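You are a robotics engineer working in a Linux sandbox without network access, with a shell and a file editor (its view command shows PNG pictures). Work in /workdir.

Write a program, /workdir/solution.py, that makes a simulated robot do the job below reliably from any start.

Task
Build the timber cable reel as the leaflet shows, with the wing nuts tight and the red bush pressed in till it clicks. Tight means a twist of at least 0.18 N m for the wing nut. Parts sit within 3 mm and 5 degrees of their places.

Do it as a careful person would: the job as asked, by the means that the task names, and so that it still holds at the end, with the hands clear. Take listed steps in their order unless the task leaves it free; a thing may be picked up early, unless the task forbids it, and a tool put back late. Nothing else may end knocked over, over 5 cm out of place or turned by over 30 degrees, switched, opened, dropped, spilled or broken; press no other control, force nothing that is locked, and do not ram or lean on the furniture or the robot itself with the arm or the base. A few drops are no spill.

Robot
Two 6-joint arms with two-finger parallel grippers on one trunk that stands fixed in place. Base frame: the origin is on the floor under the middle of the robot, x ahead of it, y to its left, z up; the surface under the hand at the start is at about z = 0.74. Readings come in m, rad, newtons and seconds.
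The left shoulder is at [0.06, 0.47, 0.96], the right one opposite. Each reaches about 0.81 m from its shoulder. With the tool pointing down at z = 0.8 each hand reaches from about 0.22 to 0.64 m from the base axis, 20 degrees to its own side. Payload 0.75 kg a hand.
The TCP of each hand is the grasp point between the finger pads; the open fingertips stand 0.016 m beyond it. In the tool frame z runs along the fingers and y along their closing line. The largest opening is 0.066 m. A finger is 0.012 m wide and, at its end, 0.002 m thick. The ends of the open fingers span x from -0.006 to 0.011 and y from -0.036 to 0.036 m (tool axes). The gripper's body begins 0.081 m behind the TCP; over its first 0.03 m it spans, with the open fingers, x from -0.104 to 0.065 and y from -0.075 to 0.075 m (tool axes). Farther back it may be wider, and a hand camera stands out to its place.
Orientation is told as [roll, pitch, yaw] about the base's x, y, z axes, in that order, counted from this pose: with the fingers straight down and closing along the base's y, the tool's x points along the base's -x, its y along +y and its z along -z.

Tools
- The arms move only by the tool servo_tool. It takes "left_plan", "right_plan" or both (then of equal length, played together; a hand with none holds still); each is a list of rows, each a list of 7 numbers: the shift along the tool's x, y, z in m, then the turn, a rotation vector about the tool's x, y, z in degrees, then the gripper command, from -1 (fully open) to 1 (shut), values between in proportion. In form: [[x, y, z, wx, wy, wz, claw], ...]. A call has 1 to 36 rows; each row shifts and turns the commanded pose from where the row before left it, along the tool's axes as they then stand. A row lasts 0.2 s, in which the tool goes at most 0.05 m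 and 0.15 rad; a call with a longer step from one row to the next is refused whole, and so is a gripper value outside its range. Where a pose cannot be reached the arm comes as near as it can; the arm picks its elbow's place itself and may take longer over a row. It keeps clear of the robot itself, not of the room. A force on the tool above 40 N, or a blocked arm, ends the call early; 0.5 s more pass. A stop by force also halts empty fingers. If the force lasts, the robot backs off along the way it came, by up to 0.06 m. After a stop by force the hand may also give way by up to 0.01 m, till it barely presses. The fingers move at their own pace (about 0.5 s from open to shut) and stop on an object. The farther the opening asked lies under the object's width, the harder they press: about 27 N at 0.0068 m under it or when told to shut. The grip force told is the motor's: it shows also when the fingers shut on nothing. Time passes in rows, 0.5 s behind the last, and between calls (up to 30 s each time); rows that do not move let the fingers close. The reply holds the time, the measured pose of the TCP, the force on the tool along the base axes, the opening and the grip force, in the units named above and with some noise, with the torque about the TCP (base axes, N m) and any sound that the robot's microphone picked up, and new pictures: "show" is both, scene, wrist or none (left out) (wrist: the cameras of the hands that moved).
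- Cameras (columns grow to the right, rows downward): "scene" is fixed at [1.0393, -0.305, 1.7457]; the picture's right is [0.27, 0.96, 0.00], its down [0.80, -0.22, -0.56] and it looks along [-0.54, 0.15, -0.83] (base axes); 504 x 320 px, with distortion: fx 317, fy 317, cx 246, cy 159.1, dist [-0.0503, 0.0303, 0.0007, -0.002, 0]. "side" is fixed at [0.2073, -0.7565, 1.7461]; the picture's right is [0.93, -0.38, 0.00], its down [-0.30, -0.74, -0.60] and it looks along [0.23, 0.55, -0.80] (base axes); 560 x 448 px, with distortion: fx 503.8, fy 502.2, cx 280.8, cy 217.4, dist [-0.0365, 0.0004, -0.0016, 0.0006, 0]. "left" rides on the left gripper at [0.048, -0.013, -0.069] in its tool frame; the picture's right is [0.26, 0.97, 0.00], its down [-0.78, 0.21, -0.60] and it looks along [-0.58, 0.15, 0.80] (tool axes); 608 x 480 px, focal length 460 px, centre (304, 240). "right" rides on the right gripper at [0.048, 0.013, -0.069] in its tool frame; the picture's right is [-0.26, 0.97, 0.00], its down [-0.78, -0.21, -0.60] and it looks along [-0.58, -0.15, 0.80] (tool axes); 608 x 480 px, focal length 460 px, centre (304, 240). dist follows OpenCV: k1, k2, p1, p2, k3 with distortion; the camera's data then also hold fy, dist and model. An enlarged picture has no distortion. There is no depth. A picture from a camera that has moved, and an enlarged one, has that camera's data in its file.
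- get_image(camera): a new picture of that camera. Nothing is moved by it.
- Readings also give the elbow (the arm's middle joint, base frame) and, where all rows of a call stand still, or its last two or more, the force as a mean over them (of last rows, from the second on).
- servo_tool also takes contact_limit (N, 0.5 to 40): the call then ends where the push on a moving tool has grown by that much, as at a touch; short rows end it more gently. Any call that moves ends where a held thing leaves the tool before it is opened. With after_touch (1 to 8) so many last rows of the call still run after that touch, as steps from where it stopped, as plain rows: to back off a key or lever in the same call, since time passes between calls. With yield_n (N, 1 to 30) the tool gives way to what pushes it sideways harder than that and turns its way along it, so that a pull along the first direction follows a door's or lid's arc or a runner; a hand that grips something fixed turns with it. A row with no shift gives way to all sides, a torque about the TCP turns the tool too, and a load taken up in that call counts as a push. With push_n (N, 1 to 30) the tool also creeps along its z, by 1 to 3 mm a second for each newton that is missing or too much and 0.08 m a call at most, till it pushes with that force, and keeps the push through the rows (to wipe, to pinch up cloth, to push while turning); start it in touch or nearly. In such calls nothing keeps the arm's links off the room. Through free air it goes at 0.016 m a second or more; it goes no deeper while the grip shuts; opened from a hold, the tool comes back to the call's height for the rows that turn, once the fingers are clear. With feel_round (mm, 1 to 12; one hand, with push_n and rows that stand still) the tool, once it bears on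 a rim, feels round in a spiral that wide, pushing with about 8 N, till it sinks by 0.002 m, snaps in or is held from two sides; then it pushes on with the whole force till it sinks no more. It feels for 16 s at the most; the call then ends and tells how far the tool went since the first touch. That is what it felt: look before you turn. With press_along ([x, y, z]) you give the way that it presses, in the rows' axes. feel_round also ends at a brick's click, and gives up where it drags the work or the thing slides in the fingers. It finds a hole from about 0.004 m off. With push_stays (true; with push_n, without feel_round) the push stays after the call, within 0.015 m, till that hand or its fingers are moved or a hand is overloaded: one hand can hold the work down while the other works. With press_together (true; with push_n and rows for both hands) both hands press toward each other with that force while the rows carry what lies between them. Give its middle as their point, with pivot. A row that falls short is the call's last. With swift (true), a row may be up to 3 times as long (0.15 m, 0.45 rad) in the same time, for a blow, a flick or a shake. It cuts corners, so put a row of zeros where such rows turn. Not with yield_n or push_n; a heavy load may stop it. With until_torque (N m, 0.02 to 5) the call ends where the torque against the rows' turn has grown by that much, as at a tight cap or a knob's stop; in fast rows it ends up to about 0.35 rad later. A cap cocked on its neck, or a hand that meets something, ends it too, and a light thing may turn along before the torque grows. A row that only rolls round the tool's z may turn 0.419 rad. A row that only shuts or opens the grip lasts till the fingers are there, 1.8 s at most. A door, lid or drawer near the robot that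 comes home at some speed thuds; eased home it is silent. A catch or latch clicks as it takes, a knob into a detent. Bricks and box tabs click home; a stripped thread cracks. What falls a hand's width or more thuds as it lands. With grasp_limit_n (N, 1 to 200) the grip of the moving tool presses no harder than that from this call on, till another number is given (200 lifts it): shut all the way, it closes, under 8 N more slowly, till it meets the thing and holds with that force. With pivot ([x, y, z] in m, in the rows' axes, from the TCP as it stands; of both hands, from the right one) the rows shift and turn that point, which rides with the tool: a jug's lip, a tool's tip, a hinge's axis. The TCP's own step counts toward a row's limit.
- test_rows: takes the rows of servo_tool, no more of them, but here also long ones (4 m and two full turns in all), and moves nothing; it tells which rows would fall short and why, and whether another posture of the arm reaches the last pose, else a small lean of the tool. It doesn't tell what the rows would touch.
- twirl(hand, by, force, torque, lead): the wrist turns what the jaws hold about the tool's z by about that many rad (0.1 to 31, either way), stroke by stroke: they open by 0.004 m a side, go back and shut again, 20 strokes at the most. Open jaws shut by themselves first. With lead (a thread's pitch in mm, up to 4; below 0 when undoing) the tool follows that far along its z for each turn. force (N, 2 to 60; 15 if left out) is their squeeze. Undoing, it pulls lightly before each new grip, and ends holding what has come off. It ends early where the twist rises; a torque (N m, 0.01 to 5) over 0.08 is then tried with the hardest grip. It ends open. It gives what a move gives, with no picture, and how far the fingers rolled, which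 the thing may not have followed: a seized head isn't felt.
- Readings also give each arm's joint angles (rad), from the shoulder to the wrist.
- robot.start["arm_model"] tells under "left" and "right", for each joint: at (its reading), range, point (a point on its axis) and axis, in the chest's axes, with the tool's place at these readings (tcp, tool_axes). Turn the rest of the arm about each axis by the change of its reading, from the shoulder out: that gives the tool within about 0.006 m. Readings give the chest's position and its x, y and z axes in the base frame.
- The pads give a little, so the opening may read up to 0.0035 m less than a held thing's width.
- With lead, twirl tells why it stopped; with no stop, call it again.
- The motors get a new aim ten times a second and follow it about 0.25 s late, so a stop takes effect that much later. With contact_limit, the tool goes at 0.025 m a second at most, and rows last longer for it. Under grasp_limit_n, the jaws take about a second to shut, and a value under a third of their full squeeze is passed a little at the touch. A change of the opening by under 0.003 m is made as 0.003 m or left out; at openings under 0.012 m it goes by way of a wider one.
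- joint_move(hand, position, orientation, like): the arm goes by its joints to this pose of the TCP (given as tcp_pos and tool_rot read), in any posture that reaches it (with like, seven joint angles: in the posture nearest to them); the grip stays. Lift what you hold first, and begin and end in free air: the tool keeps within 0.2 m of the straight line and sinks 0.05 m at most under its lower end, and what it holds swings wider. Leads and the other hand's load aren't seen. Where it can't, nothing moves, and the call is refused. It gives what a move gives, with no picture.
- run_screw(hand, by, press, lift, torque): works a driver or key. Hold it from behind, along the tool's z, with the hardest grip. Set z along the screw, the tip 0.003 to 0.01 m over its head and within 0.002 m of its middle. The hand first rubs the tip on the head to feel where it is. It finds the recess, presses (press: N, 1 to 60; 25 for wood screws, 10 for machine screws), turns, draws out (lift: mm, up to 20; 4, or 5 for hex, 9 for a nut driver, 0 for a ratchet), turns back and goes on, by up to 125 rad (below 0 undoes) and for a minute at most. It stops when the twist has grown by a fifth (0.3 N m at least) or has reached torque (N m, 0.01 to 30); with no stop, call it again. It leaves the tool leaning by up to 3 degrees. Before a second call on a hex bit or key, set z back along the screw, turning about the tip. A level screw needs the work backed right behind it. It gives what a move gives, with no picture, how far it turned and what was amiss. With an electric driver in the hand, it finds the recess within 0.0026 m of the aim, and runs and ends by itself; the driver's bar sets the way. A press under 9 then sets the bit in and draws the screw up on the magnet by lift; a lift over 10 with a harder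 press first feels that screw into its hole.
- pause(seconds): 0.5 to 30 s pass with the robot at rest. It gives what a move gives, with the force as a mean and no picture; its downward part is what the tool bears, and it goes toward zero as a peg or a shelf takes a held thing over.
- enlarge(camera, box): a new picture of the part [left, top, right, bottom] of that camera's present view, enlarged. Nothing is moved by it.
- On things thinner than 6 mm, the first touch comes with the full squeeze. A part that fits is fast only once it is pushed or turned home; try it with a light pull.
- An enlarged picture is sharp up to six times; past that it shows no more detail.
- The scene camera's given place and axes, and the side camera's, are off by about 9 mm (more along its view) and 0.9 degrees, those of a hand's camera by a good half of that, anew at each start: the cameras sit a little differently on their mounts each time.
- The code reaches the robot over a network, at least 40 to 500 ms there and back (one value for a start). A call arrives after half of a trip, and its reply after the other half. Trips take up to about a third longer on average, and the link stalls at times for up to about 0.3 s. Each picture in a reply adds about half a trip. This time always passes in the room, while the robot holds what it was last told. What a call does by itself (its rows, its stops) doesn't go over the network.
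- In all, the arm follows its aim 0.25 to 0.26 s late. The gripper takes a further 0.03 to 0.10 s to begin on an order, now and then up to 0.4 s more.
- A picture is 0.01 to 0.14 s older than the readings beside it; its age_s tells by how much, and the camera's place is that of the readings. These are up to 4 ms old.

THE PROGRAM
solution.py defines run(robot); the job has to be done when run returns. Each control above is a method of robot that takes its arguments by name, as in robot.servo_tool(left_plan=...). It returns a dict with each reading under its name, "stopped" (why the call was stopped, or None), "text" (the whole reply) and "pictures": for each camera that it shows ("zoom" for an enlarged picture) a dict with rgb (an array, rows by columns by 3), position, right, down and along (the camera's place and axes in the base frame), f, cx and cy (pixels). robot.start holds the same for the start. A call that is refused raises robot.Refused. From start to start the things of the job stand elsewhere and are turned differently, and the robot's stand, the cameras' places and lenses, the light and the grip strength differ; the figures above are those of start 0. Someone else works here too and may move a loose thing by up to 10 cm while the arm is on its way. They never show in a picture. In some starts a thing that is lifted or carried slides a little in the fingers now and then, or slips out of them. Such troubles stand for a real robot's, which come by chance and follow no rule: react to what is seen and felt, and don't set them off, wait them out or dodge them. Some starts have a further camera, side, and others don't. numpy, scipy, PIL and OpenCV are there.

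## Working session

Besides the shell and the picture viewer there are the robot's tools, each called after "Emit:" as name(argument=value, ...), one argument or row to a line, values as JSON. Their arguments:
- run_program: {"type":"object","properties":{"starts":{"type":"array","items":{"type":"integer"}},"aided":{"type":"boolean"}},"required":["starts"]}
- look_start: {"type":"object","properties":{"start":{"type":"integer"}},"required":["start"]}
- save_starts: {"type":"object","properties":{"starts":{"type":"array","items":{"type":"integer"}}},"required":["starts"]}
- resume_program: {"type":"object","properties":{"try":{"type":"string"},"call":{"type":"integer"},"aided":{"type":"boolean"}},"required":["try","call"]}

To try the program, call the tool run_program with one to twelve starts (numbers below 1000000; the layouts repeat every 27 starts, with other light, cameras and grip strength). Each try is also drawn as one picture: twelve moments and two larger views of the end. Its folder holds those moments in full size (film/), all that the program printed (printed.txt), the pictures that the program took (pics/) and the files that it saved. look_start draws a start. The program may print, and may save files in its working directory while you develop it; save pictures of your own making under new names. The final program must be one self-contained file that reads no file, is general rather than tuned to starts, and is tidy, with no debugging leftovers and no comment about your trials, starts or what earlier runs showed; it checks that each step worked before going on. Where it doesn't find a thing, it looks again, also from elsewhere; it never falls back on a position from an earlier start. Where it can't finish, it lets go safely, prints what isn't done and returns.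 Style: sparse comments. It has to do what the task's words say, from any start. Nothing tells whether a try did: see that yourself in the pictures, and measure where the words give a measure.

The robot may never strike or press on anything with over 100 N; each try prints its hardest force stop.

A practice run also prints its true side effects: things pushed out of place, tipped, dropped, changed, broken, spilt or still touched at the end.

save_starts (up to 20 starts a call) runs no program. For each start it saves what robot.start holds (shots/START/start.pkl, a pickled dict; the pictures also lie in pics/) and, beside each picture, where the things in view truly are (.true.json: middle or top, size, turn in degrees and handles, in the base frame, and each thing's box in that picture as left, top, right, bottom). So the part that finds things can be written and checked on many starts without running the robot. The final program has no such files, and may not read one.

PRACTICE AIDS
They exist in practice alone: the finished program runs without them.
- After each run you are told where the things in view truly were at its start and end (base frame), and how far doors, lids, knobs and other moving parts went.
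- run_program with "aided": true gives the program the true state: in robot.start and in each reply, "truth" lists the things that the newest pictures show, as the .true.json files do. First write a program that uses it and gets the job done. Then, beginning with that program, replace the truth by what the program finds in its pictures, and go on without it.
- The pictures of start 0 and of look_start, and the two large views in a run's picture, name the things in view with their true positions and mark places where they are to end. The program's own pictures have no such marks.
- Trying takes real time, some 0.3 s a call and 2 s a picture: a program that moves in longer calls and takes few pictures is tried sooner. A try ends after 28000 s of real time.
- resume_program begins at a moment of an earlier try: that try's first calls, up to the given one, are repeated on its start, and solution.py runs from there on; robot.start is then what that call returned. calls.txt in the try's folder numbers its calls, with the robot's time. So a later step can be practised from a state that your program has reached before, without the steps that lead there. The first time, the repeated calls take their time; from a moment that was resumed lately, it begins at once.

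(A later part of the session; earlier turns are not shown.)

```bash
cd /workdir; ls; ls src dev runs | head -80; wc -l src/*; cat mk.sh; cat src/a_math.py src/b_arm.py
```

```text
__pycache__
dev
mk.sh
mont.py
pics
runs
shots
solution.py
src
start0
top.py
v
dev:
__pycache__
base.py
cal2.pkl
cal2.py
cal3.py
cal4.py
cmd1.py
cmd2.py
cmd3.py
cmd4.py
ef.py
fl1.pkl
fl1.py
fl2.pkl
fl2.py
fl3.py
geo1.py
geo2.py
geo3.py
hook.py
kin1.py
kin2.py
kin3.py
lay.py
lib.py
m_bush.py
m_fin.py
m_low.py
m_nut.py
m_rack.py
m_rack2.py
m_stave.py
m_tube.py
m_up.py
meas.py
poses.pkl
show.py
t8.py
t_f.py
t_s.py
tab.py
v1.py
v2.py

runs:
003_start0
004_start0
005_start0
005_start20
006_start11
006_start20
006_start3
006_start7
007_start13
007_start15
007_start4
007_start6
008_start0
008_start15
008_start22
008_start4
009_start22
009_start4
010_start22
011_start22

src:
a_math.py
b_arm.py
c_vision.py
d_parts.py
e_calib.py
f_site.py
g_hands.py
x_collect.py
x_fric.py
  117 src/a_math.py
  260 src/b_arm.py
  273 src/c_vision.py
  195 src/d_parts.py
   94 src/e_calib.py
  223 src/f_site.py
  259 src/g_hands.py
   82 src/x_collect.py
   35 src/x_fric.py
 1538 total
#!/bin/sh
cd /workdir; cat src/[a-w]_*.py "$@" > solution.py; python3 -m py_compile solution.py
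"""Builds the timber cable reel: tube, eight staves, upper flange, washers, wing nuts, red bush."""
import copy
import itertools

import cv2
import numpy as np
from scipy.optimize import least_squares
from scipy.spatial import ConvexHull

cv2.setNumThreads(1)
MM = 0.001
DEG = np.pi / 180
BENCH = 0.74
X, Y, Z = np.eye(3)


class Trouble(Exception):
    """A step did not work out."""


# ---------------------------------------------------------------- poses

def unit(v):
    return v / (np.linalg.norm(v, axis=-1, keepdims=True) + 1e-12)


def norm(v):
    return float(np.linalg.norm(v))


def wrap(a, period=2 * np.pi):
    return (a + period / 2) % period - period / 2


def heading(a):
    return np.array([np.cos(a), np.sin(a), 0.0])


def bearing(v):
    return float(np.arctan2(v[1], v[0]))


def rot(v):
    return cv2.Rodrigues(np.asarray(v, float))[0]


def rotvec(R):
    v = 0.5 * np.array([R[2, 1] - R[1, 2], R[0, 2] - R[2, 0], R[1, 0] - R[0, 1]])
    s, c = norm(v), (R[0, 0] + R[1, 1] + R[2, 2] - 1) / 2
    if s < 1e-6:
        return v if c > 0 else cv2.Rodrigues(np.ascontiguousarray(R[:3, :3]))[0].ravel()
    return v * np.arctan2(s, c) / s


def swing(a, b):
    """The least rotation that takes direction a to direction b."""
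    v = np.cross(a, b)
    return rot(unit(v) * np.arctan2(norm(v), a @ b))


def pose(p=(0, 0, 0), R=None):
    T = np.eye(4)
    T[:3, 3] = p
    if R is not None:
        T[:3, :3] = R
    return T


def flat(x, y, z, yaw=0.0):
    return pose((x, y, z), rot(Z * yaw))


def inv(T):
    return pose(-T[:3, :3].T @ T[:3, 3], T[:3, :3].T)


def put(T, P):
    return np.asarray(P, float) @ T[:3, :3].T + T[:3, 3]


def at(T):
    return T[:3, 3].copy()


def yaw_of(T):
    return bearing(T[:3, 0])


def lean_of(T):
    return float(np.arccos(np.clip(T[2, 2], -1, 1)))


def moved(T, v):
    return pose(v) @ T


def nudge(T, d):
    """T shifted by d[:3] and turned about its own origin by d[3:], both along the outer axes."""
    return pose(T[:3, 3] + d[:3], rot(d[3:]) @ T[:3, :3])


def gap(A, B):
    """The nudge that takes B to A."""
    return np.r_[A[:3, 3] - B[:3, 3], rotvec(A[:3, :3] @ B[:3, :3].T)]


def levelled(T):
    return pose(at(T), swing(T[:3, 2], Z) @ T[:3, :3])


def skew(v):
    return np.array([[0, -v[2], v[1]], [v[2], 0, -v[0]], [-v[1], v[0], 0]])


def downward(yaw, pitch=0.0):
    """Tool axes with the camera looking toward yaw, the fingers leaning that way by pitch."""
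    return rot(Z * yaw) @ rot(-Y * pitch) @ np.diag([-1.0, 1.0, -1.0])


# ---------------------------------------------------------------- arms

WRIST_TO_TOOL = np.array([[0.0, 0, 1], [0, 1, 0], [-1, 0, 0]])
OPENING = 0.066
# Half the band in which friction holds each joint against its command, in rad.
STICTION = np.array([2.6, 12.0, 4.8, 4.0, 4.5, 4.2]) * 1e-3
# How far off a joint ends once it has been moved.
SCATTER = np.array([1.2, 2.6, 1.8, 2.0, 2.0, 2.0]) * 1e-3


class Arm:
    """One arm: its kinematics, the error of its readings and its moves. Poses are true poses."""

    def __init__(self, robot, side):
        self.robot, self.side, self.reply = robot, side, robot.start
        model = robot.start['arm_model'][side]
        joints = [0, 1, 3, 4, 5, 6]
        points = np.array(model['point'] + [model['tcp']])
        self.mirror = 1 if side == 'right' else -1
        self.signs = np.array([self.mirror, 1, 1, self.mirror, 1, self.mirror])
        self.base = points[1] + robot.start['chest position']
        self.links = [norm(points[b] - points[a]) for a, b in ((1, 3), (3, 5), (5, 7))]
        upper = points[3] - points[1]
        self.rest = np.arctan2(upper[2], upper[:2] @ unit(points[5, :2] - points[1, :2])) + model['at'][1]
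        self.limits = np.array(model['range'])[joints]
        self.error = np.zeros(16)
        self.load = 0.0
        self.slack = np.zeros(6)
        self.opening = OPENING
        self.doubt = 61
        self.looked = None
        self.parked = False
        self.part = self.grasp = self.held = None
        self.read(robot.start)
        self.lens = inv(self.chain(self.q)[0]) @ camera_pose(robot.start['pictures'][side])

    def chain(self, q):
        """Tool pose, joint axes and points on them, for the arm without errors."""
        turn = rot(Z * q[0])
        lift = self.rest - q[1]
        elbow = self.base + turn @ np.array([np.cos(lift), 0, np.sin(lift)]) * self.links[0]
        fore = turn @ rot(Y * (q[1] + q[2] - np.pi / 2))
        wrist = elbow + fore[:, 0] * self.links[1]
        hand = fore @ rot(X * q[3]) @ rot(Y * q[4])
        T = pose(wrist + hand[:, 0] * self.links[2], hand @ rot(X * q[5]) @ WRIST_TO_TOOL)
        axes = np.array([Z, turn[:, 1], turn[:, 1], fore[:, 0], hand[:, 1], hand[:, 0]])
        return T, axes, np.array([self.base, self.base, elbow, wrist, wrist, wrist])

    def place_wrist(self, azimuth, out, up, pointing):
        """The first five joints for a wrist place and a finger direction, or None."""
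        a, b, _ = self.links
        span = np.hypot(out, up)
        if not 0.12 < span < a + b - 1e-4:
            return None
        lift = np.arctan2(up, out) + np.arccos((a * a + span * span - b * b) / (2 * a * span))
        pitch = np.arctan2(up - a * np.sin(lift), out - a * np.cos(lift))
        d = (rot(Z * azimuth) @ rot(-Y * pitch)).T @ pointing
        shoulder = self.rest - lift
        return np.array([azimuth, shoulder, np.pi / 2 - shoulder - pitch,
                         np.arctan2(d[1], -d[2]), np.arccos(np.clip(d[0], -1, 1)), 0.0])

    def unchain(self, T):
        w = at(T) - T[:3, 2] * self.links[2] - self.base
        q = self.place_wrist(bearing(w), np.hypot(w[0], w[1]), w[2], T[:3, 2])
        if q is not None:
            x = self.chain(q)[0][:3, :3].T @ T[:3, 0]
            q[5] = np.arctan2(x[1], x[0])
        return q

    def torques(self, q, load):
        """Gravity's torque on each joint, from rough link masses."""
        T, axes, points = self.chain(q)
        places = np.array([(points[1] + points[2]) / 2, (points[2] + points[3]) / 2, put(T, (0, 0, -0.115)), at(T)])
        weights = np.array([7.8, 6.9, 8.8, load]) * (np.arange(6)[:, None] <= [1, 2, 4, 4])
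        arms = weights @ places - weights.sum(1)[:, None] * points
        return axes[:, 1] * arms[:, 0] - axes[:, 0] * arms[:, 1]

    def bend(self, q, load=None):
        """True joint angles less the read ones."""
        give = np.r_[0, self.error[12:16], 0]
        return self.error[:6] + give * (self.torques(q, self.load if load is None else load) - [0, 6, 3.5, 0, 0, 0])

    def true(self, q, load=None):
        return self.chain(q + self.bend(q, load))[0]

    def mount(self):
        return nudge(self.lens, self.error[6:12])

    def solve(self, T, spare=0.0):
        """Joint readings at which the tool truly is at T, or None."""
        aim = self.unchain(T)
        if aim is None:
            return None
        q = aim - self.bend(aim - self.bend(aim))
        room = np.minimum(q - self.limits[:, 0], self.limits[:, 1] - q)
        straight = np.pi / 2 - self.rest
        if room.min() < 0.08 + spare or q[2] < straight + 0.2 + spare or q[4] < 0.2 + spare or abs(q[3]) > 2.0:
            return None
        return q

    def read(self, reply):
        self.reply = reply
        angles = np.array(reply[self.side + '_joint angles'])[[0, 1, 3, 4, 5, 6]] * self.signs
        roll, pitch, yaw = reply[self.side + '_tool_rot']
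        T = pose(reply[self.side + '_tcp_pos'], rot(Z * yaw) @ rot(Y * pitch) @ rot(X * roll) @ downward(0))
        q = self.unchain(T)
        self.q = q if q is not None and np.abs(q - angles).max() < 0.02 else angles

    @property
    def tool(self):
        return self.true(self.q)

    @property
    def width(self):
        return self.reply[self.side + '_width']

    def send(self, rows, **options):
        claw = float(np.clip(1 - 2 * self.opening / OPENING, -1, 1))
        rows = [[float(v) for v in row] + [claw] for row in rows]
        self.parked = False
        self.read(self.robot.servo_tool(**{self.side + '_plan': rows}, **options))
        return self.reply

    def follow(self, path, rest=0, show=None, bearing_on=False, **options):
        """Runs through joint readings, leading each joint by its friction. False if it ended early."""
        path = list(path)
        while path:
            last, slack, rows = self.q, np.clip(self.slack, -STICTION, STICTION), []
            T = self.chain(last + self.slack)[0]
            while path and len(rows) < 30:
                q = path.pop(0)
                slack = np.where(np.abs(q - last) > 4e-4, np.sign(q - last) * STICTION, slack)
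                U = self.chain(q + slack)[0]
                d = gap(inv(T) @ U, np.eye(4))
                count = int(max(norm(d[:3]) / 0.049, norm(d[3:]) / 0.148)) + 1
                rows += [np.r_[rot(-d[3:] * k / count) @ d[:3], d[3:] / DEG] / count for k in range(count)]
                T, last = U, q
            rows += [np.zeros(6)] * (0 if path else rest)
            reply = self.send(rows, **options, **({'show': show} if show and not path else {}))
            if reply['stopped'] or 'out of reach' in reply['text']:
                self.slack = np.zeros(6)
                return False
            self.slack = last + slack - self.q
            if not bearing_on:
                self.slack = np.clip(self.slack, -STICTION, STICTION)
        return True

    def arc(self, start, goal):
        """Joint readings from start to goal, with the wrist going round the shoulder."""
        ends = []
        for q in (start, goal):
            T, _, points = self.chain(q)
            w = points[3] - self.base
            ends.append(np.r_[q[0], w @ heading(q[0]), w[2], rot(-Z * q[0]) @ T[:3, 2], q[5] + q[3] * np.cos(q[4])])
        d = ends[1] - ends[0]
        shift = norm(at(self.chain(goal)[0]) - at(self.chain(start)[0]))
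        path = []
        for t in eased(max(shift / 0.038, abs(d[0]) / 0.085, np.hypot(norm(d[3:6]), d[6] - d[0]) / 0.125))[:-1]:
            s = ends[0] + t * d
            pointing = unit(s[3:6])
            up = s[2] + self.links[2] * (s[5] - pointing[2])
            q = self.place_wrist(s[0], min(s[1], np.sqrt(0.603 ** 2 - up ** 2)), up, rot(Z * s[0]) @ pointing)
            q[5] = np.clip(s[6] - q[3] * np.cos(q[4]), -3.1, 3.1)
            path.append(q)
        return path + [goal]

    def line(self, start, goal, step=0.025):
        """Joint readings along the straight way between two poses."""
        d = gap(goal, start)
        path = [self.solve(nudge(start, d * t), -0.06) for t in eased(max(norm(d[:3]) / step, norm(d[3:]) / 0.11))]
        if any(q is None for q in path) or np.abs(np.diff(path + path[-1:], axis=0)).max() > 1.0:
            raise Trouble('the %s hand cannot go straight there' % self.side)
        return path

    def glide(self, goal, step=0.025, **options):
        return self.follow(self.line(self.tool, goal, step), **options)

    def raised(self, T, height):
        """T lifted to that height, and drawn in as far as the arm's reach asks."""
        inward = -heading(bearing(at(T) - self.base))
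        for pull in np.arange(0, 0.2, 0.01):
            U = moved(T, Z * max(height - T[2, 3], 0) + inward * pull)
            if self.solve(U, -0.02) is not None:
                return U
        raise Trouble('the %s hand cannot rise there' % self.side)

    def rise(self, T, height):
        """Joint readings from T up to that height."""
        steps = eased((height - T[2, 3]) / 0.035) if height > T[2, 3] + 0.003 else []
        return [self.solve(self.raised(T, T[2, 3] + t * (height - T[2, 3])), -0.06) for t in steps]

    def across(self, start, goal):
        """Like arc, but by way of an upright hand where the wrist would pass through straight."""
        path = self.arc(start, goal)
        if min(q[4] for q in path) < min(start[4], goal[4], 0.3) - 0.03:
            middle = self.chain(path[len(path) // 2])[0]
            upright = self.raised(pose(at(middle), swing(middle[:3, 2], -Z) @ middle[:3, :3]), 0)
            via = self.solve(upright, -0.06)
            path = self.arc(start, via) + self.arc(via, goal)
        return path

    def viewpoint(self, target, R, distance, row=120):
        """The pose with axes R that has the target in that picture row, so far from the camera."""
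        return pose(target - R @ put(self.mount(), unit(np.array([0, (row - 240) / 460, 1])) * distance), R)

    def settle(self, goal, point=None, within=0.7 * MM, upright=1.5 * MM, tries=6):
        """Moves as few joints as will do, till that point of the tool is at its goal."""
        point = pose((PAD, 0, 0.01) if point is None else point)
        weights = 1 / np.array([within, within, upright, 0.02, 0.02, 0.025])
        for attempt in range(tries + 1):
            miss = weights * gap(goal @ point, self.tool @ point)
            if norm(miss) < 1 + 0.08 * attempt or attempt == tries:
                log('  settle', attempt, miss / weights * 1e3)
                return norm(miss) < 2
            _, axes, places = self.chain(self.q + self.bend(self.q))
            J = np.vstack([np.cross(axes, at(self.tool @ point) - places).T, axes.T]) * weights[:, None]
            choices = []
            for moving in itertools.product((0, 1), repeat=6):
                step = np.linalg.solve((J * moving).T @ (J * moving) + 300 * np.eye(6), (J * moving).T @ miss)
                choices.append((norm(miss - J @ step) ** 2 + norm(J * moving * SCATTER) ** 2, step))
            self.follow([self.q + min(choices[1:], key=lambda choice: choice[0])[1]])

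    def press(self, goal, beyond, step=0.008):
        """Aims that far below the goal; gives how far above the goal the tool stays."""
        self.glide(moved(goal, -Z * beyond), step, bearing_on=True)
        return self.tool[2, 3] - goal[2, 3]

    def touch_down(self, goal):
        """Goes down to the goal and on, till something bears the tool."""
        for beyond in np.arange(3, 20, 4) * MM:
            if self.press(goal, beyond) + beyond > 3.2 * MM:
                break
        log('  touch', beyond * 1e3, gap(self.tool, goal) * 1e3)
        return self.tool[2, 3] - goal[2, 3]

    def grip(self, opening):
        """Sets the fingers, with any push taken off the arm."""
        self.opening = opening
        self.follow([self.q], rest=2)

    def look(self):
        """A picture taken at rest."""
        if self.side not in self.reply['pictures'] or self.looked is self.reply:
            self.send([np.zeros(6)], show='wrist')
        self.looked = self.reply
        return View(self.reply['pictures'][self.side], self)


def eased(rows):
    """Shares of a way that takes that many rows at full pace, with a gentle start and end."""
    n = int(rows + 1.7) if rows > 0.3 else 1
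    pace = np.minimum(np.minimum(np.arange(n) + 1, n - np.arange(n) - 0.3) / 2, 1)
    return np.cumsum(pace) / pace.sum()


def camera_pose(picture):
    u, _, v = np.linalg.svd(np.stack([picture['right'], picture['down'], picture['along']], 1))
    return pose(picture['position'], u @ v)
```

```bash
cd /workdir; cat src/c_vision.py src/d_parts.py
```

```text
# ---------------------------------------------------------------- seeing

class Shape:
    """A part as edge samples, round sides and convex solids, in its own frame."""

    def __init__(self, step):
        self.step, self.points, self.along = step, np.zeros((0, 3)), np.zeros((0, 3))
        self.facing, self.rounds, self.solids, self.hulls = np.zeros((0, 3)), [], [], []

    def add(self, points, along, facing=None):
        """With facing (outward, upward), the samples show only from that side."""
        self.points, self.along = np.vstack([self.points, points]), np.vstack([self.along, along])
        self.facing = np.vstack([self.facing, facing[0] * np.cross(along, Z) + facing[1] * Z if facing else 0 * along])
        return self

    def line(self, a, b, step=None, facing=None):
        a, b = np.array(a, float), np.array(b, float)
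        n = int(norm(b - a) / (step or self.step)) + 1
        return self.add(a + (b - a) * ((np.arange(n) + 0.5) / n)[:, None], np.tile(unit(b - a), (n, 1)), facing)

    def loop(self, corners, step=None, facing=None):
        for a, b in zip(corners, np.roll(corners, -1, 0)):
            self.line(a, b, step, facing)
        return self

    def ring(self, r, z, centre=(0, 0, 0), step=None, facing=None):
        points = polygon(r, z, max(10, int(2 * np.pi * r / (step or self.step))))
        return self.add(points + centre, unit(np.cross(Z, points)), facing)

    def solid(self, corners):
        planes = np.unique(np.round(ConvexHull(corners).equations, 7), axis=0)
        middle = np.mean(corners, axis=0)
        self.solids.append((planes, middle, np.linalg.norm(corners - middle, axis=1).max()))
        return self.bulk(corners)

    def bulk(self, corners):
        """A convex piece that is in the hand's way but hides no edges."""
        self.hulls.append(np.asarray(corners))
        return self

    def drum(self, r, low, high, centre=(0, 0, 0), sides=True):
        if sides:
            self.rounds.append((r, low, high, np.array(centre, float)))
        return self.solid(cylinder(r, low, high) + centre)

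    def edges(self, eye):
        """The samples that the part itself does not hide from eye."""
        front = ((eye - self.points) * self.facing).sum(1) >= 0
        points, along = [self.points[front]], [self.along[front]]
        for r, low, high, centre in self.rounds:
            span = norm((eye - centre)[:2])
            if span > 1.2 * r:
                n = int((high - low) / self.step) + 2
                heights = np.outer(low + (high - low) * (np.arange(n) + 0.5) / n, Z)
                for side in (-1, 1):
                    points.append(centre + r * heading(bearing(eye - centre) + side * np.arccos(r / span)) + heights)
                    along.append(np.tile(Z, (n, 1)))
        points, along = np.vstack(points), np.vstack(along)
        seen = ~self.hides(eye, points, -0.15 * MM)
        return points[seen], along[seen]

    def hides(self, eye, points, margin):
        hidden, rays = np.zeros(len(points), bool), points - eye
        directions = unit(rays)
        for planes, middle, radius in self.solids:
            near = np.flatnonzero((directions @ (middle - eye)) ** 2 > norm(middle - eye) ** 2 - (radius + 0.003) ** 2)
            if len(near):
                slope = rays[near] @ planes[:, :3].T + 1e-12
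                t = (margin - planes[:, 3] - planes[:, :3] @ eye) / slope
                enter, leave = np.where(slope < 0, t, 0).max(1), np.where(slope > 0, t, 1).min(1)
                hidden[near] |= enter < np.minimum(leave, 1)
        return hidden


def polygon(r, z, n, phase=0.0):
    a = phase + np.arange(n) * 2 * np.pi / n
    return np.stack([r * np.cos(a), r * np.sin(a), np.full(n, z)], 1)


def cylinder(r, low, high):
    return np.vstack([polygon(r, z, 24 if r < 0.05 else 48) for z in (low, high)])


def box(xs, ys, zs):
    return np.array([(x, y, z) for x in xs for y in ys for z in zs]) * MM


def sample(image, uv):
    flat_uv = np.asarray(uv, np.float32).reshape(-1, 2)
    n = len(flat_uv)
    grid = np.vstack([flat_uv, np.zeros((1024 - n % 1024, 2), np.float32)]).reshape(-1, 1024, 2)
    values = cv2.remap(image, grid, None, cv2.INTER_LINEAR, borderMode=cv2.BORDER_REPLICATE)
    return values.reshape((-1,) + image.shape[2:])[:n].reshape(np.shape(uv)[:-1] + image.shape[2:])


def blur(image, sigma):
    return cv2.GaussianBlur(image.astype(np.float32), (0, 0), sigma)


class View:
    """A picture with the pose of its camera."""

    def __init__(self, picture, arm=None):
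        self.rgb, self.f, self.arm = picture['rgb'], picture['f'], arm
        self.centre = np.array([picture['cx'], picture['cy']]) - 0.5
        self.size = np.array(self.rgb.shape[1::-1])
        self.open = np.zeros(self.rgb.shape[:2], np.float32)
        self.open[3:-3, 3:-3] = 1
        self.grains, self.hues, self.inside = {}, {}, self.open.copy()
        if arm is None:
            self.camera = camera_pose(picture)
            K = np.array([[self.f, 0, self.centre[0]], [0, self.f, self.centre[1]], [0, 0, 1]])
            lens = K.copy()
            lens[1, 1] = picture.get('fy', self.f)
            self.rgb = cv2.undistort(self.rgb, lens, np.array(picture.get('dist', np.zeros(5))), None, K)
        else:
            self.q, self.load, self.width = arm.q, arm.load, arm.width
            self.refresh()
        self.soft = blur(np.sqrt(self.rgb.astype(np.float32)), 0.7)

    def refresh(self):
        """Places the camera by the arm's newest calibration, and masks the fingers."""
        self.tool = self.arm.true(self.q, self.load)
        self.camera = self.tool @ self.arm.mount()
        mask = np.zeros(self.rgb.shape[:2], np.uint8)
        for corners in fingers(FINGER_SHADE, self.width):
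            cv2.fillConvexPoly(mask, cv2.convexHull(self.project(put(self.tool, corners)).astype(np.int32)), 1)
        self.open = self.inside * (1 - cv2.dilate(mask, np.ones((self.arm.doubt,) * 2, np.uint8)))

    @property
    def eye(self):
        return at(self.camera)

    def project(self, points):
        p = (points - self.eye) @ self.camera[:3, :3]
        return p[..., :2] / np.maximum(p[..., 2:], 0.004) * self.f + self.centre

    def ray(self, uv):
        d = (np.asarray(uv, float) - self.centre) / self.f
        return np.concatenate([d, np.ones(d.shape[:-1] + (1,))], -1) @ self.camera[:3, :3].T

    def on_level(self, uv, z):
        d = self.ray(uv)
        return self.eye + d * ((z - self.eye[2]) / np.minimum(d[..., 2:], -1e-3))

    def shows(self, points, others=()):
        points = np.asarray(points, float)
        seen = sample(self.open, np.clip(self.project(points), -5, 2000)) > 0.5
        for shape, T in others:
            seen &= ~shape.hides(put(inv(T), self.eye), put(inv(T), points.reshape(-1, 3)), 0.7 * MM).reshape(seen.shape)
        return seen

    def edges(self, shape, T, others=()):
        """The part's edge samples that this picture should show."""
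        points, along = shape.edges(put(inv(T), self.eye))
        seen = self.shows(put(T, points), others)
        return points[seen], along[seen]

    def across(self, points, along):
        uv = self.project(points)
        t = unit(self.project(points + along * 1e-4) - uv)
        return uv, np.stack([t[..., 1], -t[..., 0]], -1)

    def search(self, uv, normals, reach):
        """Offset and strength of the best edge along each normal."""
        step = 0.5 if reach < 8 else 1.0
        offsets = np.arange(-reach - 2 * step, reach + 2.01 * step, step)
        spots = uv[:, None] + offsets[:, None] * normals[:, None]
        side = 1.2 * np.stack([-normals[:, 1], normals[:, 0]], 1)[:, None]
        profile = sample(self.soft, np.stack([spots - side, spots, spots + side])).mean(0)
        g = np.linalg.norm(profile[:, 2:] - profile[:, :-2], axis=2) / (2 * step)
        offsets = offsets[2:-2]
        peaks = (g[:, 1:-1] >= g[:, 2:]) & (g[:, 1:-1] > g[:, :-2])
        score = peaks * np.minimum(g[:, 1:-1], 1.2) * np.exp(-0.5 * (offsets / (0.8 * reach)) ** 2)
        best, rows = score.argmax(1), np.arange(len(uv))
        a, b, c = g[rows, best], g[rows, best + 1], g[rows, best + 2]
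        fine = np.clip(0.5 * (a - c) / np.minimum(a - 2 * b + c, -1e-6), -1, 1)
        return offsets[best] + fine * step, b * (score.max(1) > 0)

    def grain(self, sigma):
        """Edge directions with their angle doubled, strong and faint edges weighing nearly alike."""
        if sigma not in self.grains:
            soft = blur(self.soft, 0.7)
            gx, gy = (cv2.Sobel(soft, cv2.CV_32F, *d, scale=0.125) for d in ((1, 0), (0, 1)))
            field = np.stack([(gx * gx - gy * gy).sum(2), 2 * (gx * gy).sum(2)], -1)
            field *= (self.open / (np.linalg.norm(field, axis=2) + 0.025))[..., None]
            self.grains[sigma] = blur(field, sigma) * max(1.0, sigma / 1.5) ** 0.5
        return self.grains[sigma]

    def scan(self, shape, T, shifts, sigma, others=(), most=150):
        """Summed agreement of the part's edges with the picture at each shift, and their number."""
        points, along = shape.edges(put(inv(T), self.eye))
        points, along = put(T, points), along @ T[:3, :3].T
        keep = np.ones(len(points), bool)
        for other, U in others:
            keep &= ~other.hides(put(inv(U), self.eye), put(inv(U), points), 0.0)
        stride = keep.sum() // most + 1
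        points, along = points[keep][::stride], along[keep][::stride]
        if not len(points):
            return np.zeros(len(shifts)), np.zeros(len(shifts))
        n = self.across(points, along)[1]
        wanted = np.stack([n[:, 0] ** 2 - n[:, 1] ** 2, 2 * n[:, 0] * n[:, 1]], 1)
        uv = np.clip(self.project(points + shifts[:, None]), -5, 2000)
        seen = sample(self.open, uv)
        return ((sample(self.grain(sigma), uv) * wanted).sum(2) * seen).sum(1), seen.sum(1) + 0.15 * len(points)

    def hue(self, name):
        """Where the picture has the colour of wood, or is red or blue."""
        if not self.hues:
            r, g, b = np.moveaxis(blur(self.rgb, 1.0), 2, 0)
            total = r + g + b + 30
            self.hues = {'wood': ((r - b) / total > np.where(r > 215, 0.085, 0.12)) & (g > 0.56 * r) & (g > 1.15 * b),
                         'red': ((r - g) / total > 0.24) & (g - b < 0.25 * (r - g)),
                         'blue': ((b - r) / total > 0.17) & ((b - g) / total > 0.11)}
        return self.hues[name] * self.open


class Fit:
    """A part's pose found from its edges: T, how many samples were in view and the share that agree."""

    def __init__(self, views, shape, T, spread, reaches=(6, 3, 2), others=(), axes=None, prior=None, pivot=(0, 0, 0)):
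        prior = T if prior is None else prior
        about = np.block([[np.eye(3), -skew(prior[:3, :3] @ pivot)], [np.zeros((3, 3)), np.eye(3)]])
        weigh = np.diag(1 / np.array(spread)) @ np.kron(np.eye(2), np.eye(3) if axes is None else axes.T)
        middle, weighed = pose(pivot), weigh @ about
        self.seen, self.share, self.information = 0, 0.0, np.zeros((6, 6))
        for reach in reaches:
            pairs = []
            for view in views:
                points, along = view.edges(shape, T, others)
                if len(points):
                    uv, normals = view.across(put(T, points), along @ T[:3, :3].T)
                    offset, strength = view.search(uv, normals, reach)
                    trust = strength ** 4 / (strength ** 4 + 0.2 ** 4)
                    pairs.append((view, points, uv + offset[:, None] * normals, normals, trust))
            if not pairs:
                break
            trust = np.concatenate([pair[4] for pair in pairs])
            for scale in (reach / 2, reach / 4, max(reach / 6, 0.45)):
                J, miss = (np.concatenate(part) for part in zip(*[self.linearise(T, *pair[:4]) for pair in pairs]))
                weights = trust / (1 + (miss / scale) ** 2) ** 2 / max(scale, 0.7) ** 2
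                self.information = J.T @ (J * weights[:, None])
                pull = J.T @ (weights * miss) + weighed.T @ weigh @ gap(prior @ middle, T @ middle)
                T = nudge(T, np.linalg.solve(self.information + weighed.T @ weighed, pull))
            self.seen = len(miss)
            self.share = float(np.mean(trust * (np.abs(miss) < 1.0)))
        self.T = T

    @staticmethod
    def linearise(T, view, points, found, normals):
        points = put(T, points)
        p = (points - view.eye) @ view.camera[:3, :3]
        xy = p[:, :2] / p[:, 2:]
        g = np.c_[normals, -(normals * xy).sum(1)] * (view.f / p[:, 2:]) @ view.camera[:3, :3].T
        return np.c_[g, np.cross(points - at(T), g)], ((found - xy * view.f - view.centre) * normals).sum(1)


def square(reach, step):
    side = np.arange(-round(reach / step), round(reach / step) + 1) * step
    return np.stack(np.broadcast_arrays(side[:, None], side, 0.0), -1).reshape(-1, 3)


def best_pose(views, shape, poses, shifts, sigma, others=()):
    """The score and pose, of all poses under all shifts, whose edges agree best with the pictures."""
    best = -1.0, poses[0]
    for T in poses:
        total, count = np.sum([view.scan(shape, T, shifts, sigma, others) for view in views], axis=0)
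        score = total / np.maximum(count, 1)
        if score.max() > best[0]:
            best = float(score.max()), moved(T, shifts[score.argmax()])
    return best


# ---------------------------------------------------------------- the hand

TIP, PAD = 15.7 * MM, 4 * MM
KNUCKLE = np.array([(-32, 0, -45), (-32, 11, -45), (21, 3, -45), (21, 28, -45)]) * MM
FINGER = np.vstack([box((-0.85, 8.7), (0, 1.65), (15.7,)), KNUCKLE])
FINGER_SHADE = np.vstack([FINGER, KNUCKLE - Z * 17 * MM])


def fingers(points, width):
    return [(points + Y * width / 2) * (1, side, 1) for side in (-1, 1)]


def skin(corners, step):
    """Points on the faces of a convex body."""
    found = []
    for a, b, c in corners[ConvexHull(corners).simplices]:
        n = int(max(norm(b - a), norm(c - a), norm(c - b)) / step * 1.5) + 1
        found += [a + (b - a) * i / n + (c - a) * j / n for i in range(n + 1) for j in range(n + 1 - i)]
    found = np.vstack([corners, found])
    return found[np.union1d(np.arange(len(corners)), np.unique(np.round(found / step), axis=0, return_index=True)[1])]


FINGER_SKIN = skin(FINGER, 4 * MM)
PALM_SKIN = np.vstack([skin(piece, 12 * MM) for piece in (
    box((-27, 17), (-75, 75), (-75, -105)), box((38, 64), (-36, 36), (-68, -100)),
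    box((-112, -30), (-30, 30), (-96, -145)), cylinder(42 * MM, -0.24, -0.1))])
KNUCKLE_SKIN = skin(box((-28, 21), (0, 24), (-45, -75)), 10 * MM)


class Grasp:
    """The tool's pose on a part, with the pads on contact and the fingertips bite beyond it."""

    def __init__(self, contact, closing, pointing, width, bite, room=6 * MM, cost=0.0, aside=0.0):
        R = np.stack([np.cross(closing, pointing), closing, pointing], 1)
        self.T = pose(contact - R @ (PAD + aside, 0, TIP - bite), R)
        self.contact, self.width, self.cost = np.asarray(contact, float), width, cost
        self.opening = min(width + 2 * room, OPENING)
        self.tilt = float(np.arccos(np.clip(-pointing[2], -1, 1)))


def fan(closings, tilts):
    """Closing and pointing directions, leaning from straight down about the closing line."""
    return [(n, rot(n * tilt * DEG) @ -Z, tilt * DEG) for n in closings for tilt in tilts]


AROUND = [heading(a) for a in np.arange(0, 360, 30) * DEG]


# ---------------------------------------------------------------- the parts (origins at their feet)

PLY, FLOOR, ROD_TOP = 16 * MM, 7 * MM, 126 * MM
DECK = 114 * MM
RIM_RADIUS = 120.25 * MM
RODS = polygon(56 * MM, 0, 4, np.pi / 4)


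class Rest:
    """A way to lie on a flat top, with the outline seen from above at that level."""

    def __init__(self, T, level, outlines, span=0, step=15):
        self.T, self.level, self.yaws = T, level, np.arange(0, span or 1, step) * DEG
        self.extent = float(np.linalg.norm(outlines[0][:, :2], axis=1).max())
        self.outline = Shape(max(1.2 * MM, self.extent / 30))
        for corners in outlines:
            self.outline.loop(corners * (1, 1, 0))


class Kind:
    def __init__(self, name, count, shape, colour, weight, rests, grasps, is_round=False):
        self.name, self.count, self.shape, self.colour, self.weight = name, count, shape, colour, weight
        self.rests, self.grasps, self.is_round = rests, grasps, is_round
        corners = np.vstack(shape.hulls)
        self.middle = (corners.min(0) + corners.max(0)) / 2
        self.radius = float(np.linalg.norm(corners - self.middle, axis=1).max())
        self.skin = np.vstack([skin(hull, max(8 * MM, self.radius / 6)) for hull in shape.hulls])


def annulus(outer, inner):
    return [polygon(outer, 0, 24), polygon(inner, 0, 16)[::-1]]


def oblong(length, width):
    return [np.array([(1, 1, 0), (-1, 1, 0), (-1, -1, 0), (1, -1, 0)]) * (length, width, 0) / 2]


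def octagon(apothem, z):
    return polygon(apothem / np.cos(np.pi / 8), z, 8)


def rod_end(shape, rod, low, top):
    return shape.ring(2.8 * MM, top, rod, 1.2 * MM).drum(3.9 * MM, low, top - 3 * MM, rod).bulk(
        cylinder(4 * MM, low, top) + rod)


def lower_flange():
    shape = Shape(7 * MM).ring(RIM_RADIUS, PLY, step=4 * MM).ring(83.3 * MM, PLY).loop(octagon(61.9 * MM, PLY))
    shape.ring(81.4 * MM, 13.8 * MM, facing=(-1, 0.7)).ring(81.4 * MM, FLOOR, facing=(-1, -0.15))
    shape.loop(octagon(63.8 * MM, 13.8 * MM), facing=(1, 0.7)).loop(octagon(63.8 * MM, FLOOR), facing=(1, -0.15))
    shape.ring(14.5 * MM, PLY, step=4 * MM).ring(10.4 * MM, FLOOR, step=4 * MM, facing=(-1, 0))
    for rod in RODS:
        rod_end(shape, rod, 99 * MM, ROD_TOP).drum(3.9 * MM, PLY, 99 * MM, rod, sides=False)
    return shape.bulk(cylinder(RIM_RADIUS, 0, PLY))


def upper_flange():
    shape = Shape(3 * MM).ring(RIM_RADIUS, PLY, step=5 * MM).ring(RIM_RADIUS, 0.3 * MM, step=8 * MM, facing=(1, -0.1))
    shape.ring(20 * MM, 31.6 * MM).ring(13.25 * MM, 31.6 * MM).ring(20 * MM, PLY, facing=(1, -0.1))
    arrow = np.array([(-24, 99.8), (8, 99.8), (8, 105), (26, 97), (8, 89), (8, 94.2), (-24, 94.2)])
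    for k, rod in enumerate(RODS):
        shape.ring(4.6 * MM, PLY, rod, 1.5 * MM)
        shape.loop(put(flat(0, 0, PLY, k * np.pi / 2), np.c_[arrow, np.zeros(7)] * MM), 6 * MM)
    shape.drum(20 * MM, PLY, 31.6 * MM).drum(RIM_RADIUS, 0, PLY, sides=False)
    grasps = [Grasp(Z * 25 * MM, n, a, 40 * MM, 6.5 * MM - 5 * MM * abs(tilt), 9 * MM)
              for n, a, tilt in fan(AROUND, (0, -15, 15, 30))]
    return Kind('upper flange', 1, shape, 'wood', 3.5, [Rest(np.eye(4), PLY, [polygon(RIM_RADIUS, 0, 48)])], grasps)


def tube():
    length = 114 * MM
    shape = Shape(5 * MM).drum(12.9 * MM, 0, length).ring(12.9 * MM, 0.7 * MM, step=3 * MM, facing=(1, -0.1))
    for z, up in ((length, 1), (0, -1)):
        shape.ring(12.2 * MM, z, step=2 * MM, facing=(0, up)).ring(10.4 * MM, z, step=2 * MM, facing=(0, up))
    rests = [Rest(np.eye(4), length, [polygon(10 * MM, 0, 24)[::-1]]),
             Rest(pose((-length / 2, 0, 13 * MM), rot(Y * np.pi / 2)), 13 * MM, oblong(length, 24 * MM), 180, 5)]
    grasps = [Grasp(Z * (length - 12 * MM), n, a, 26 * MM, 8 * MM, 8 * MM)
              for n, a, _ in fan(AROUND, (0, -15, 15, -30, 30, -45, 45, -60, 60, -75, 75))]
    return Kind('tube', 1, shape, 'steel', 1.0, rests, grasps, True)


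def stave_profile(inset, z):
    a = np.linspace(-1, 1, 9) * np.arcsin((29.9 * MM - 1.2 * inset) / (81.5 * MM - inset))
    back = [heading(b) * (81.5 * MM - inset) - X * 73.4 * MM for b in a]
    face = [np.array([inset - 8.1 * MM, side * (25.65 * MM - 0.67 * inset), 0]) for side in (1, -1)]
    return np.array(back + face) + Z * z


def stave():
    """Its x points out of the reel, through the rounded back."""
    top, shoulder, foot = stave_profile(0.65 * MM, 0.1), stave_profile(0, 98.4 * MM), stave_profile(0, 1.2 * MM)
    shape = Shape(4 * MM).loop(top, 2.5 * MM, (-1, -0.45)).loop(shoulder, 2.5 * MM, (1, 0.45))
    shape.loop(foot, facing=(1, 0)).solid(np.vstack([top, shoulder, stave_profile(0, 0)]))
    for k in (0, 8, 9, 10):
        shape.line(foot[k], shoulder[k])
    rests = [Rest(np.eye(4), 99 * MM, [shoulder], 360, 10)]
    for side, level, width in ((-1, 10.5 * MM, 60 * MM), (1, 16 * MM, 52 * MM)):
        T = pose((-side * 0.05, 0, 8.1 * MM), rot(Y * side * np.pi / 2))
        rests.append(Rest(T, level, oblong(0.1, width), 180, 5))
    grasps = [Grasp(Z * 89 * MM, n, a, 16.2 * MM, 7 * MM) for n, a, _ in fan((X, -X), range(-75, 76, 15))]
    grasps += [Grasp((2 * MM, 0, 80 * MM), n, a, 59.7 * MM, 3 * MM, cost=1.5)
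               for n, a, tilt in fan((Y, -Y), range(-90, 91, 15)) if abs(tilt) > 0.7]
    return Kind('stave', 8, shape, 'wood', 0.4, rests, grasps)


def washer():
    shape = Shape(1.5 * MM).ring(11.7 * MM, 4 * MM).ring(5.15 * MM, 4 * MM).drum(12 * MM, 0, 4 * MM, sides=False)
    shape.ring(12 * MM, 0.3 * MM, step=3 * MM, facing=(1, -0.1))
    grasps = [Grasp(Z * 2 * MM, n, a, 24 * MM, (2 - 1.8 * abs(np.sin(tilt))) / np.cos(tilt) * MM,
                    aside=3 * MM * np.sign(tilt)) for n, a, tilt in fan(AROUND, (0, -15, 15, -30, 30, 40))]
    return Kind('washer', 4, shape, 'steel', 0.1, [Rest(np.eye(4), 4 * MM, annulus(11.7 * MM, 5.15 * MM))], grasps, True)


def wing_nut():
    """Its x runs along the wings."""
    wing = np.array([(7.7, 2.7), (14, 7), (17, 14), (16, 20), (12.4, 21), (5.8, 10)]) * MM
    shape = Shape(1.6 * MM).ring(7.9 * MM, 0.5 * MM).ring(7.9 * MM, 9.5 * MM).drum(7.9 * MM, 0, 10 * MM)
    shape.ring(5.1 * MM, 10 * MM, facing=(0, 1)).ring(5.1 * MM, 0, facing=(0, -1))
    for side in (-1, 1):
        faces = [np.c_[side * wing[:, 0], np.full(6, y), wing[:, 1]] for y in (-1.75 * MM, 1.75 * MM)]
        shape.solid(np.vstack(faces))
        for face in faces:
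            for a, b in zip(face, face[1:]):
                shape.line(a, b)
    half = np.c_[np.vstack([(7.9 * MM, 0), wing]) - (0, 10.5 * MM), np.zeros(7)]
    lying = pose((0, -10.5 * MM, 8 * MM), rot(-X * np.pi / 2))
    rests = [Rest(np.eye(4), 10 * MM, annulus(7.7 * MM, 5.1 * MM), 180),
             Rest(lying, 10 * MM, [np.vstack([half, half[::-1] * (-1, 1, 1)])], 360, 15)]
    grasps = [Grasp(Z * 14.5 * MM, n, a, 34 * MM, bite * MM, 5 * MM, cost) for bite, cost in ((4.5, 0), (1.5, 1))
              for n, a, _ in fan((X, -X), range(-105, 106, 15))]
    return Kind('wing nut', 4, shape, 'steel', 0.1, rests, grasps)


def bush():
    top = 14.5 * MM
    shape = Shape(2.5 * MM).ring(19.2 * MM, top).ring(10 * MM, top, facing=(0, 1)).drum(19.2 * MM, 7.5 * MM, top)
    shape.ring(19.2 * MM, 7.5 * MM, facing=(1, -0.1)).drum(12.8 * MM, 0, 7.5 * MM, sides=False)
    grasps = [Grasp(Z * 11.5 * MM, n, a, 38.4 * MM, 3 * MM, 7 * MM) for n, a, _ in fan(AROUND, (0, -15, 15, -30, 30, 45))]
    return Kind('bush', 1, shape, 'red', 0.1, [Rest(np.eye(4), top, annulus(19.2 * MM, 10 * MM))], grasps, True)


RIM = Shape(5 * MM).ring(RIM_RADIUS, PLY)
OUTLINE = Shape(5 * MM).ring(RIM_RADIUS, PLY, facing=(-1, 0)).ring(RIM_RADIUS, 0.5 * MM, facing=(1, 0))
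LOWER = lower_flange()
KINDS = TUBE, STAVE, UPPER, WASHER, NUT, BUSH = tube(), stave(), upper_flange(), washer(), wing_nut(), bush()
```

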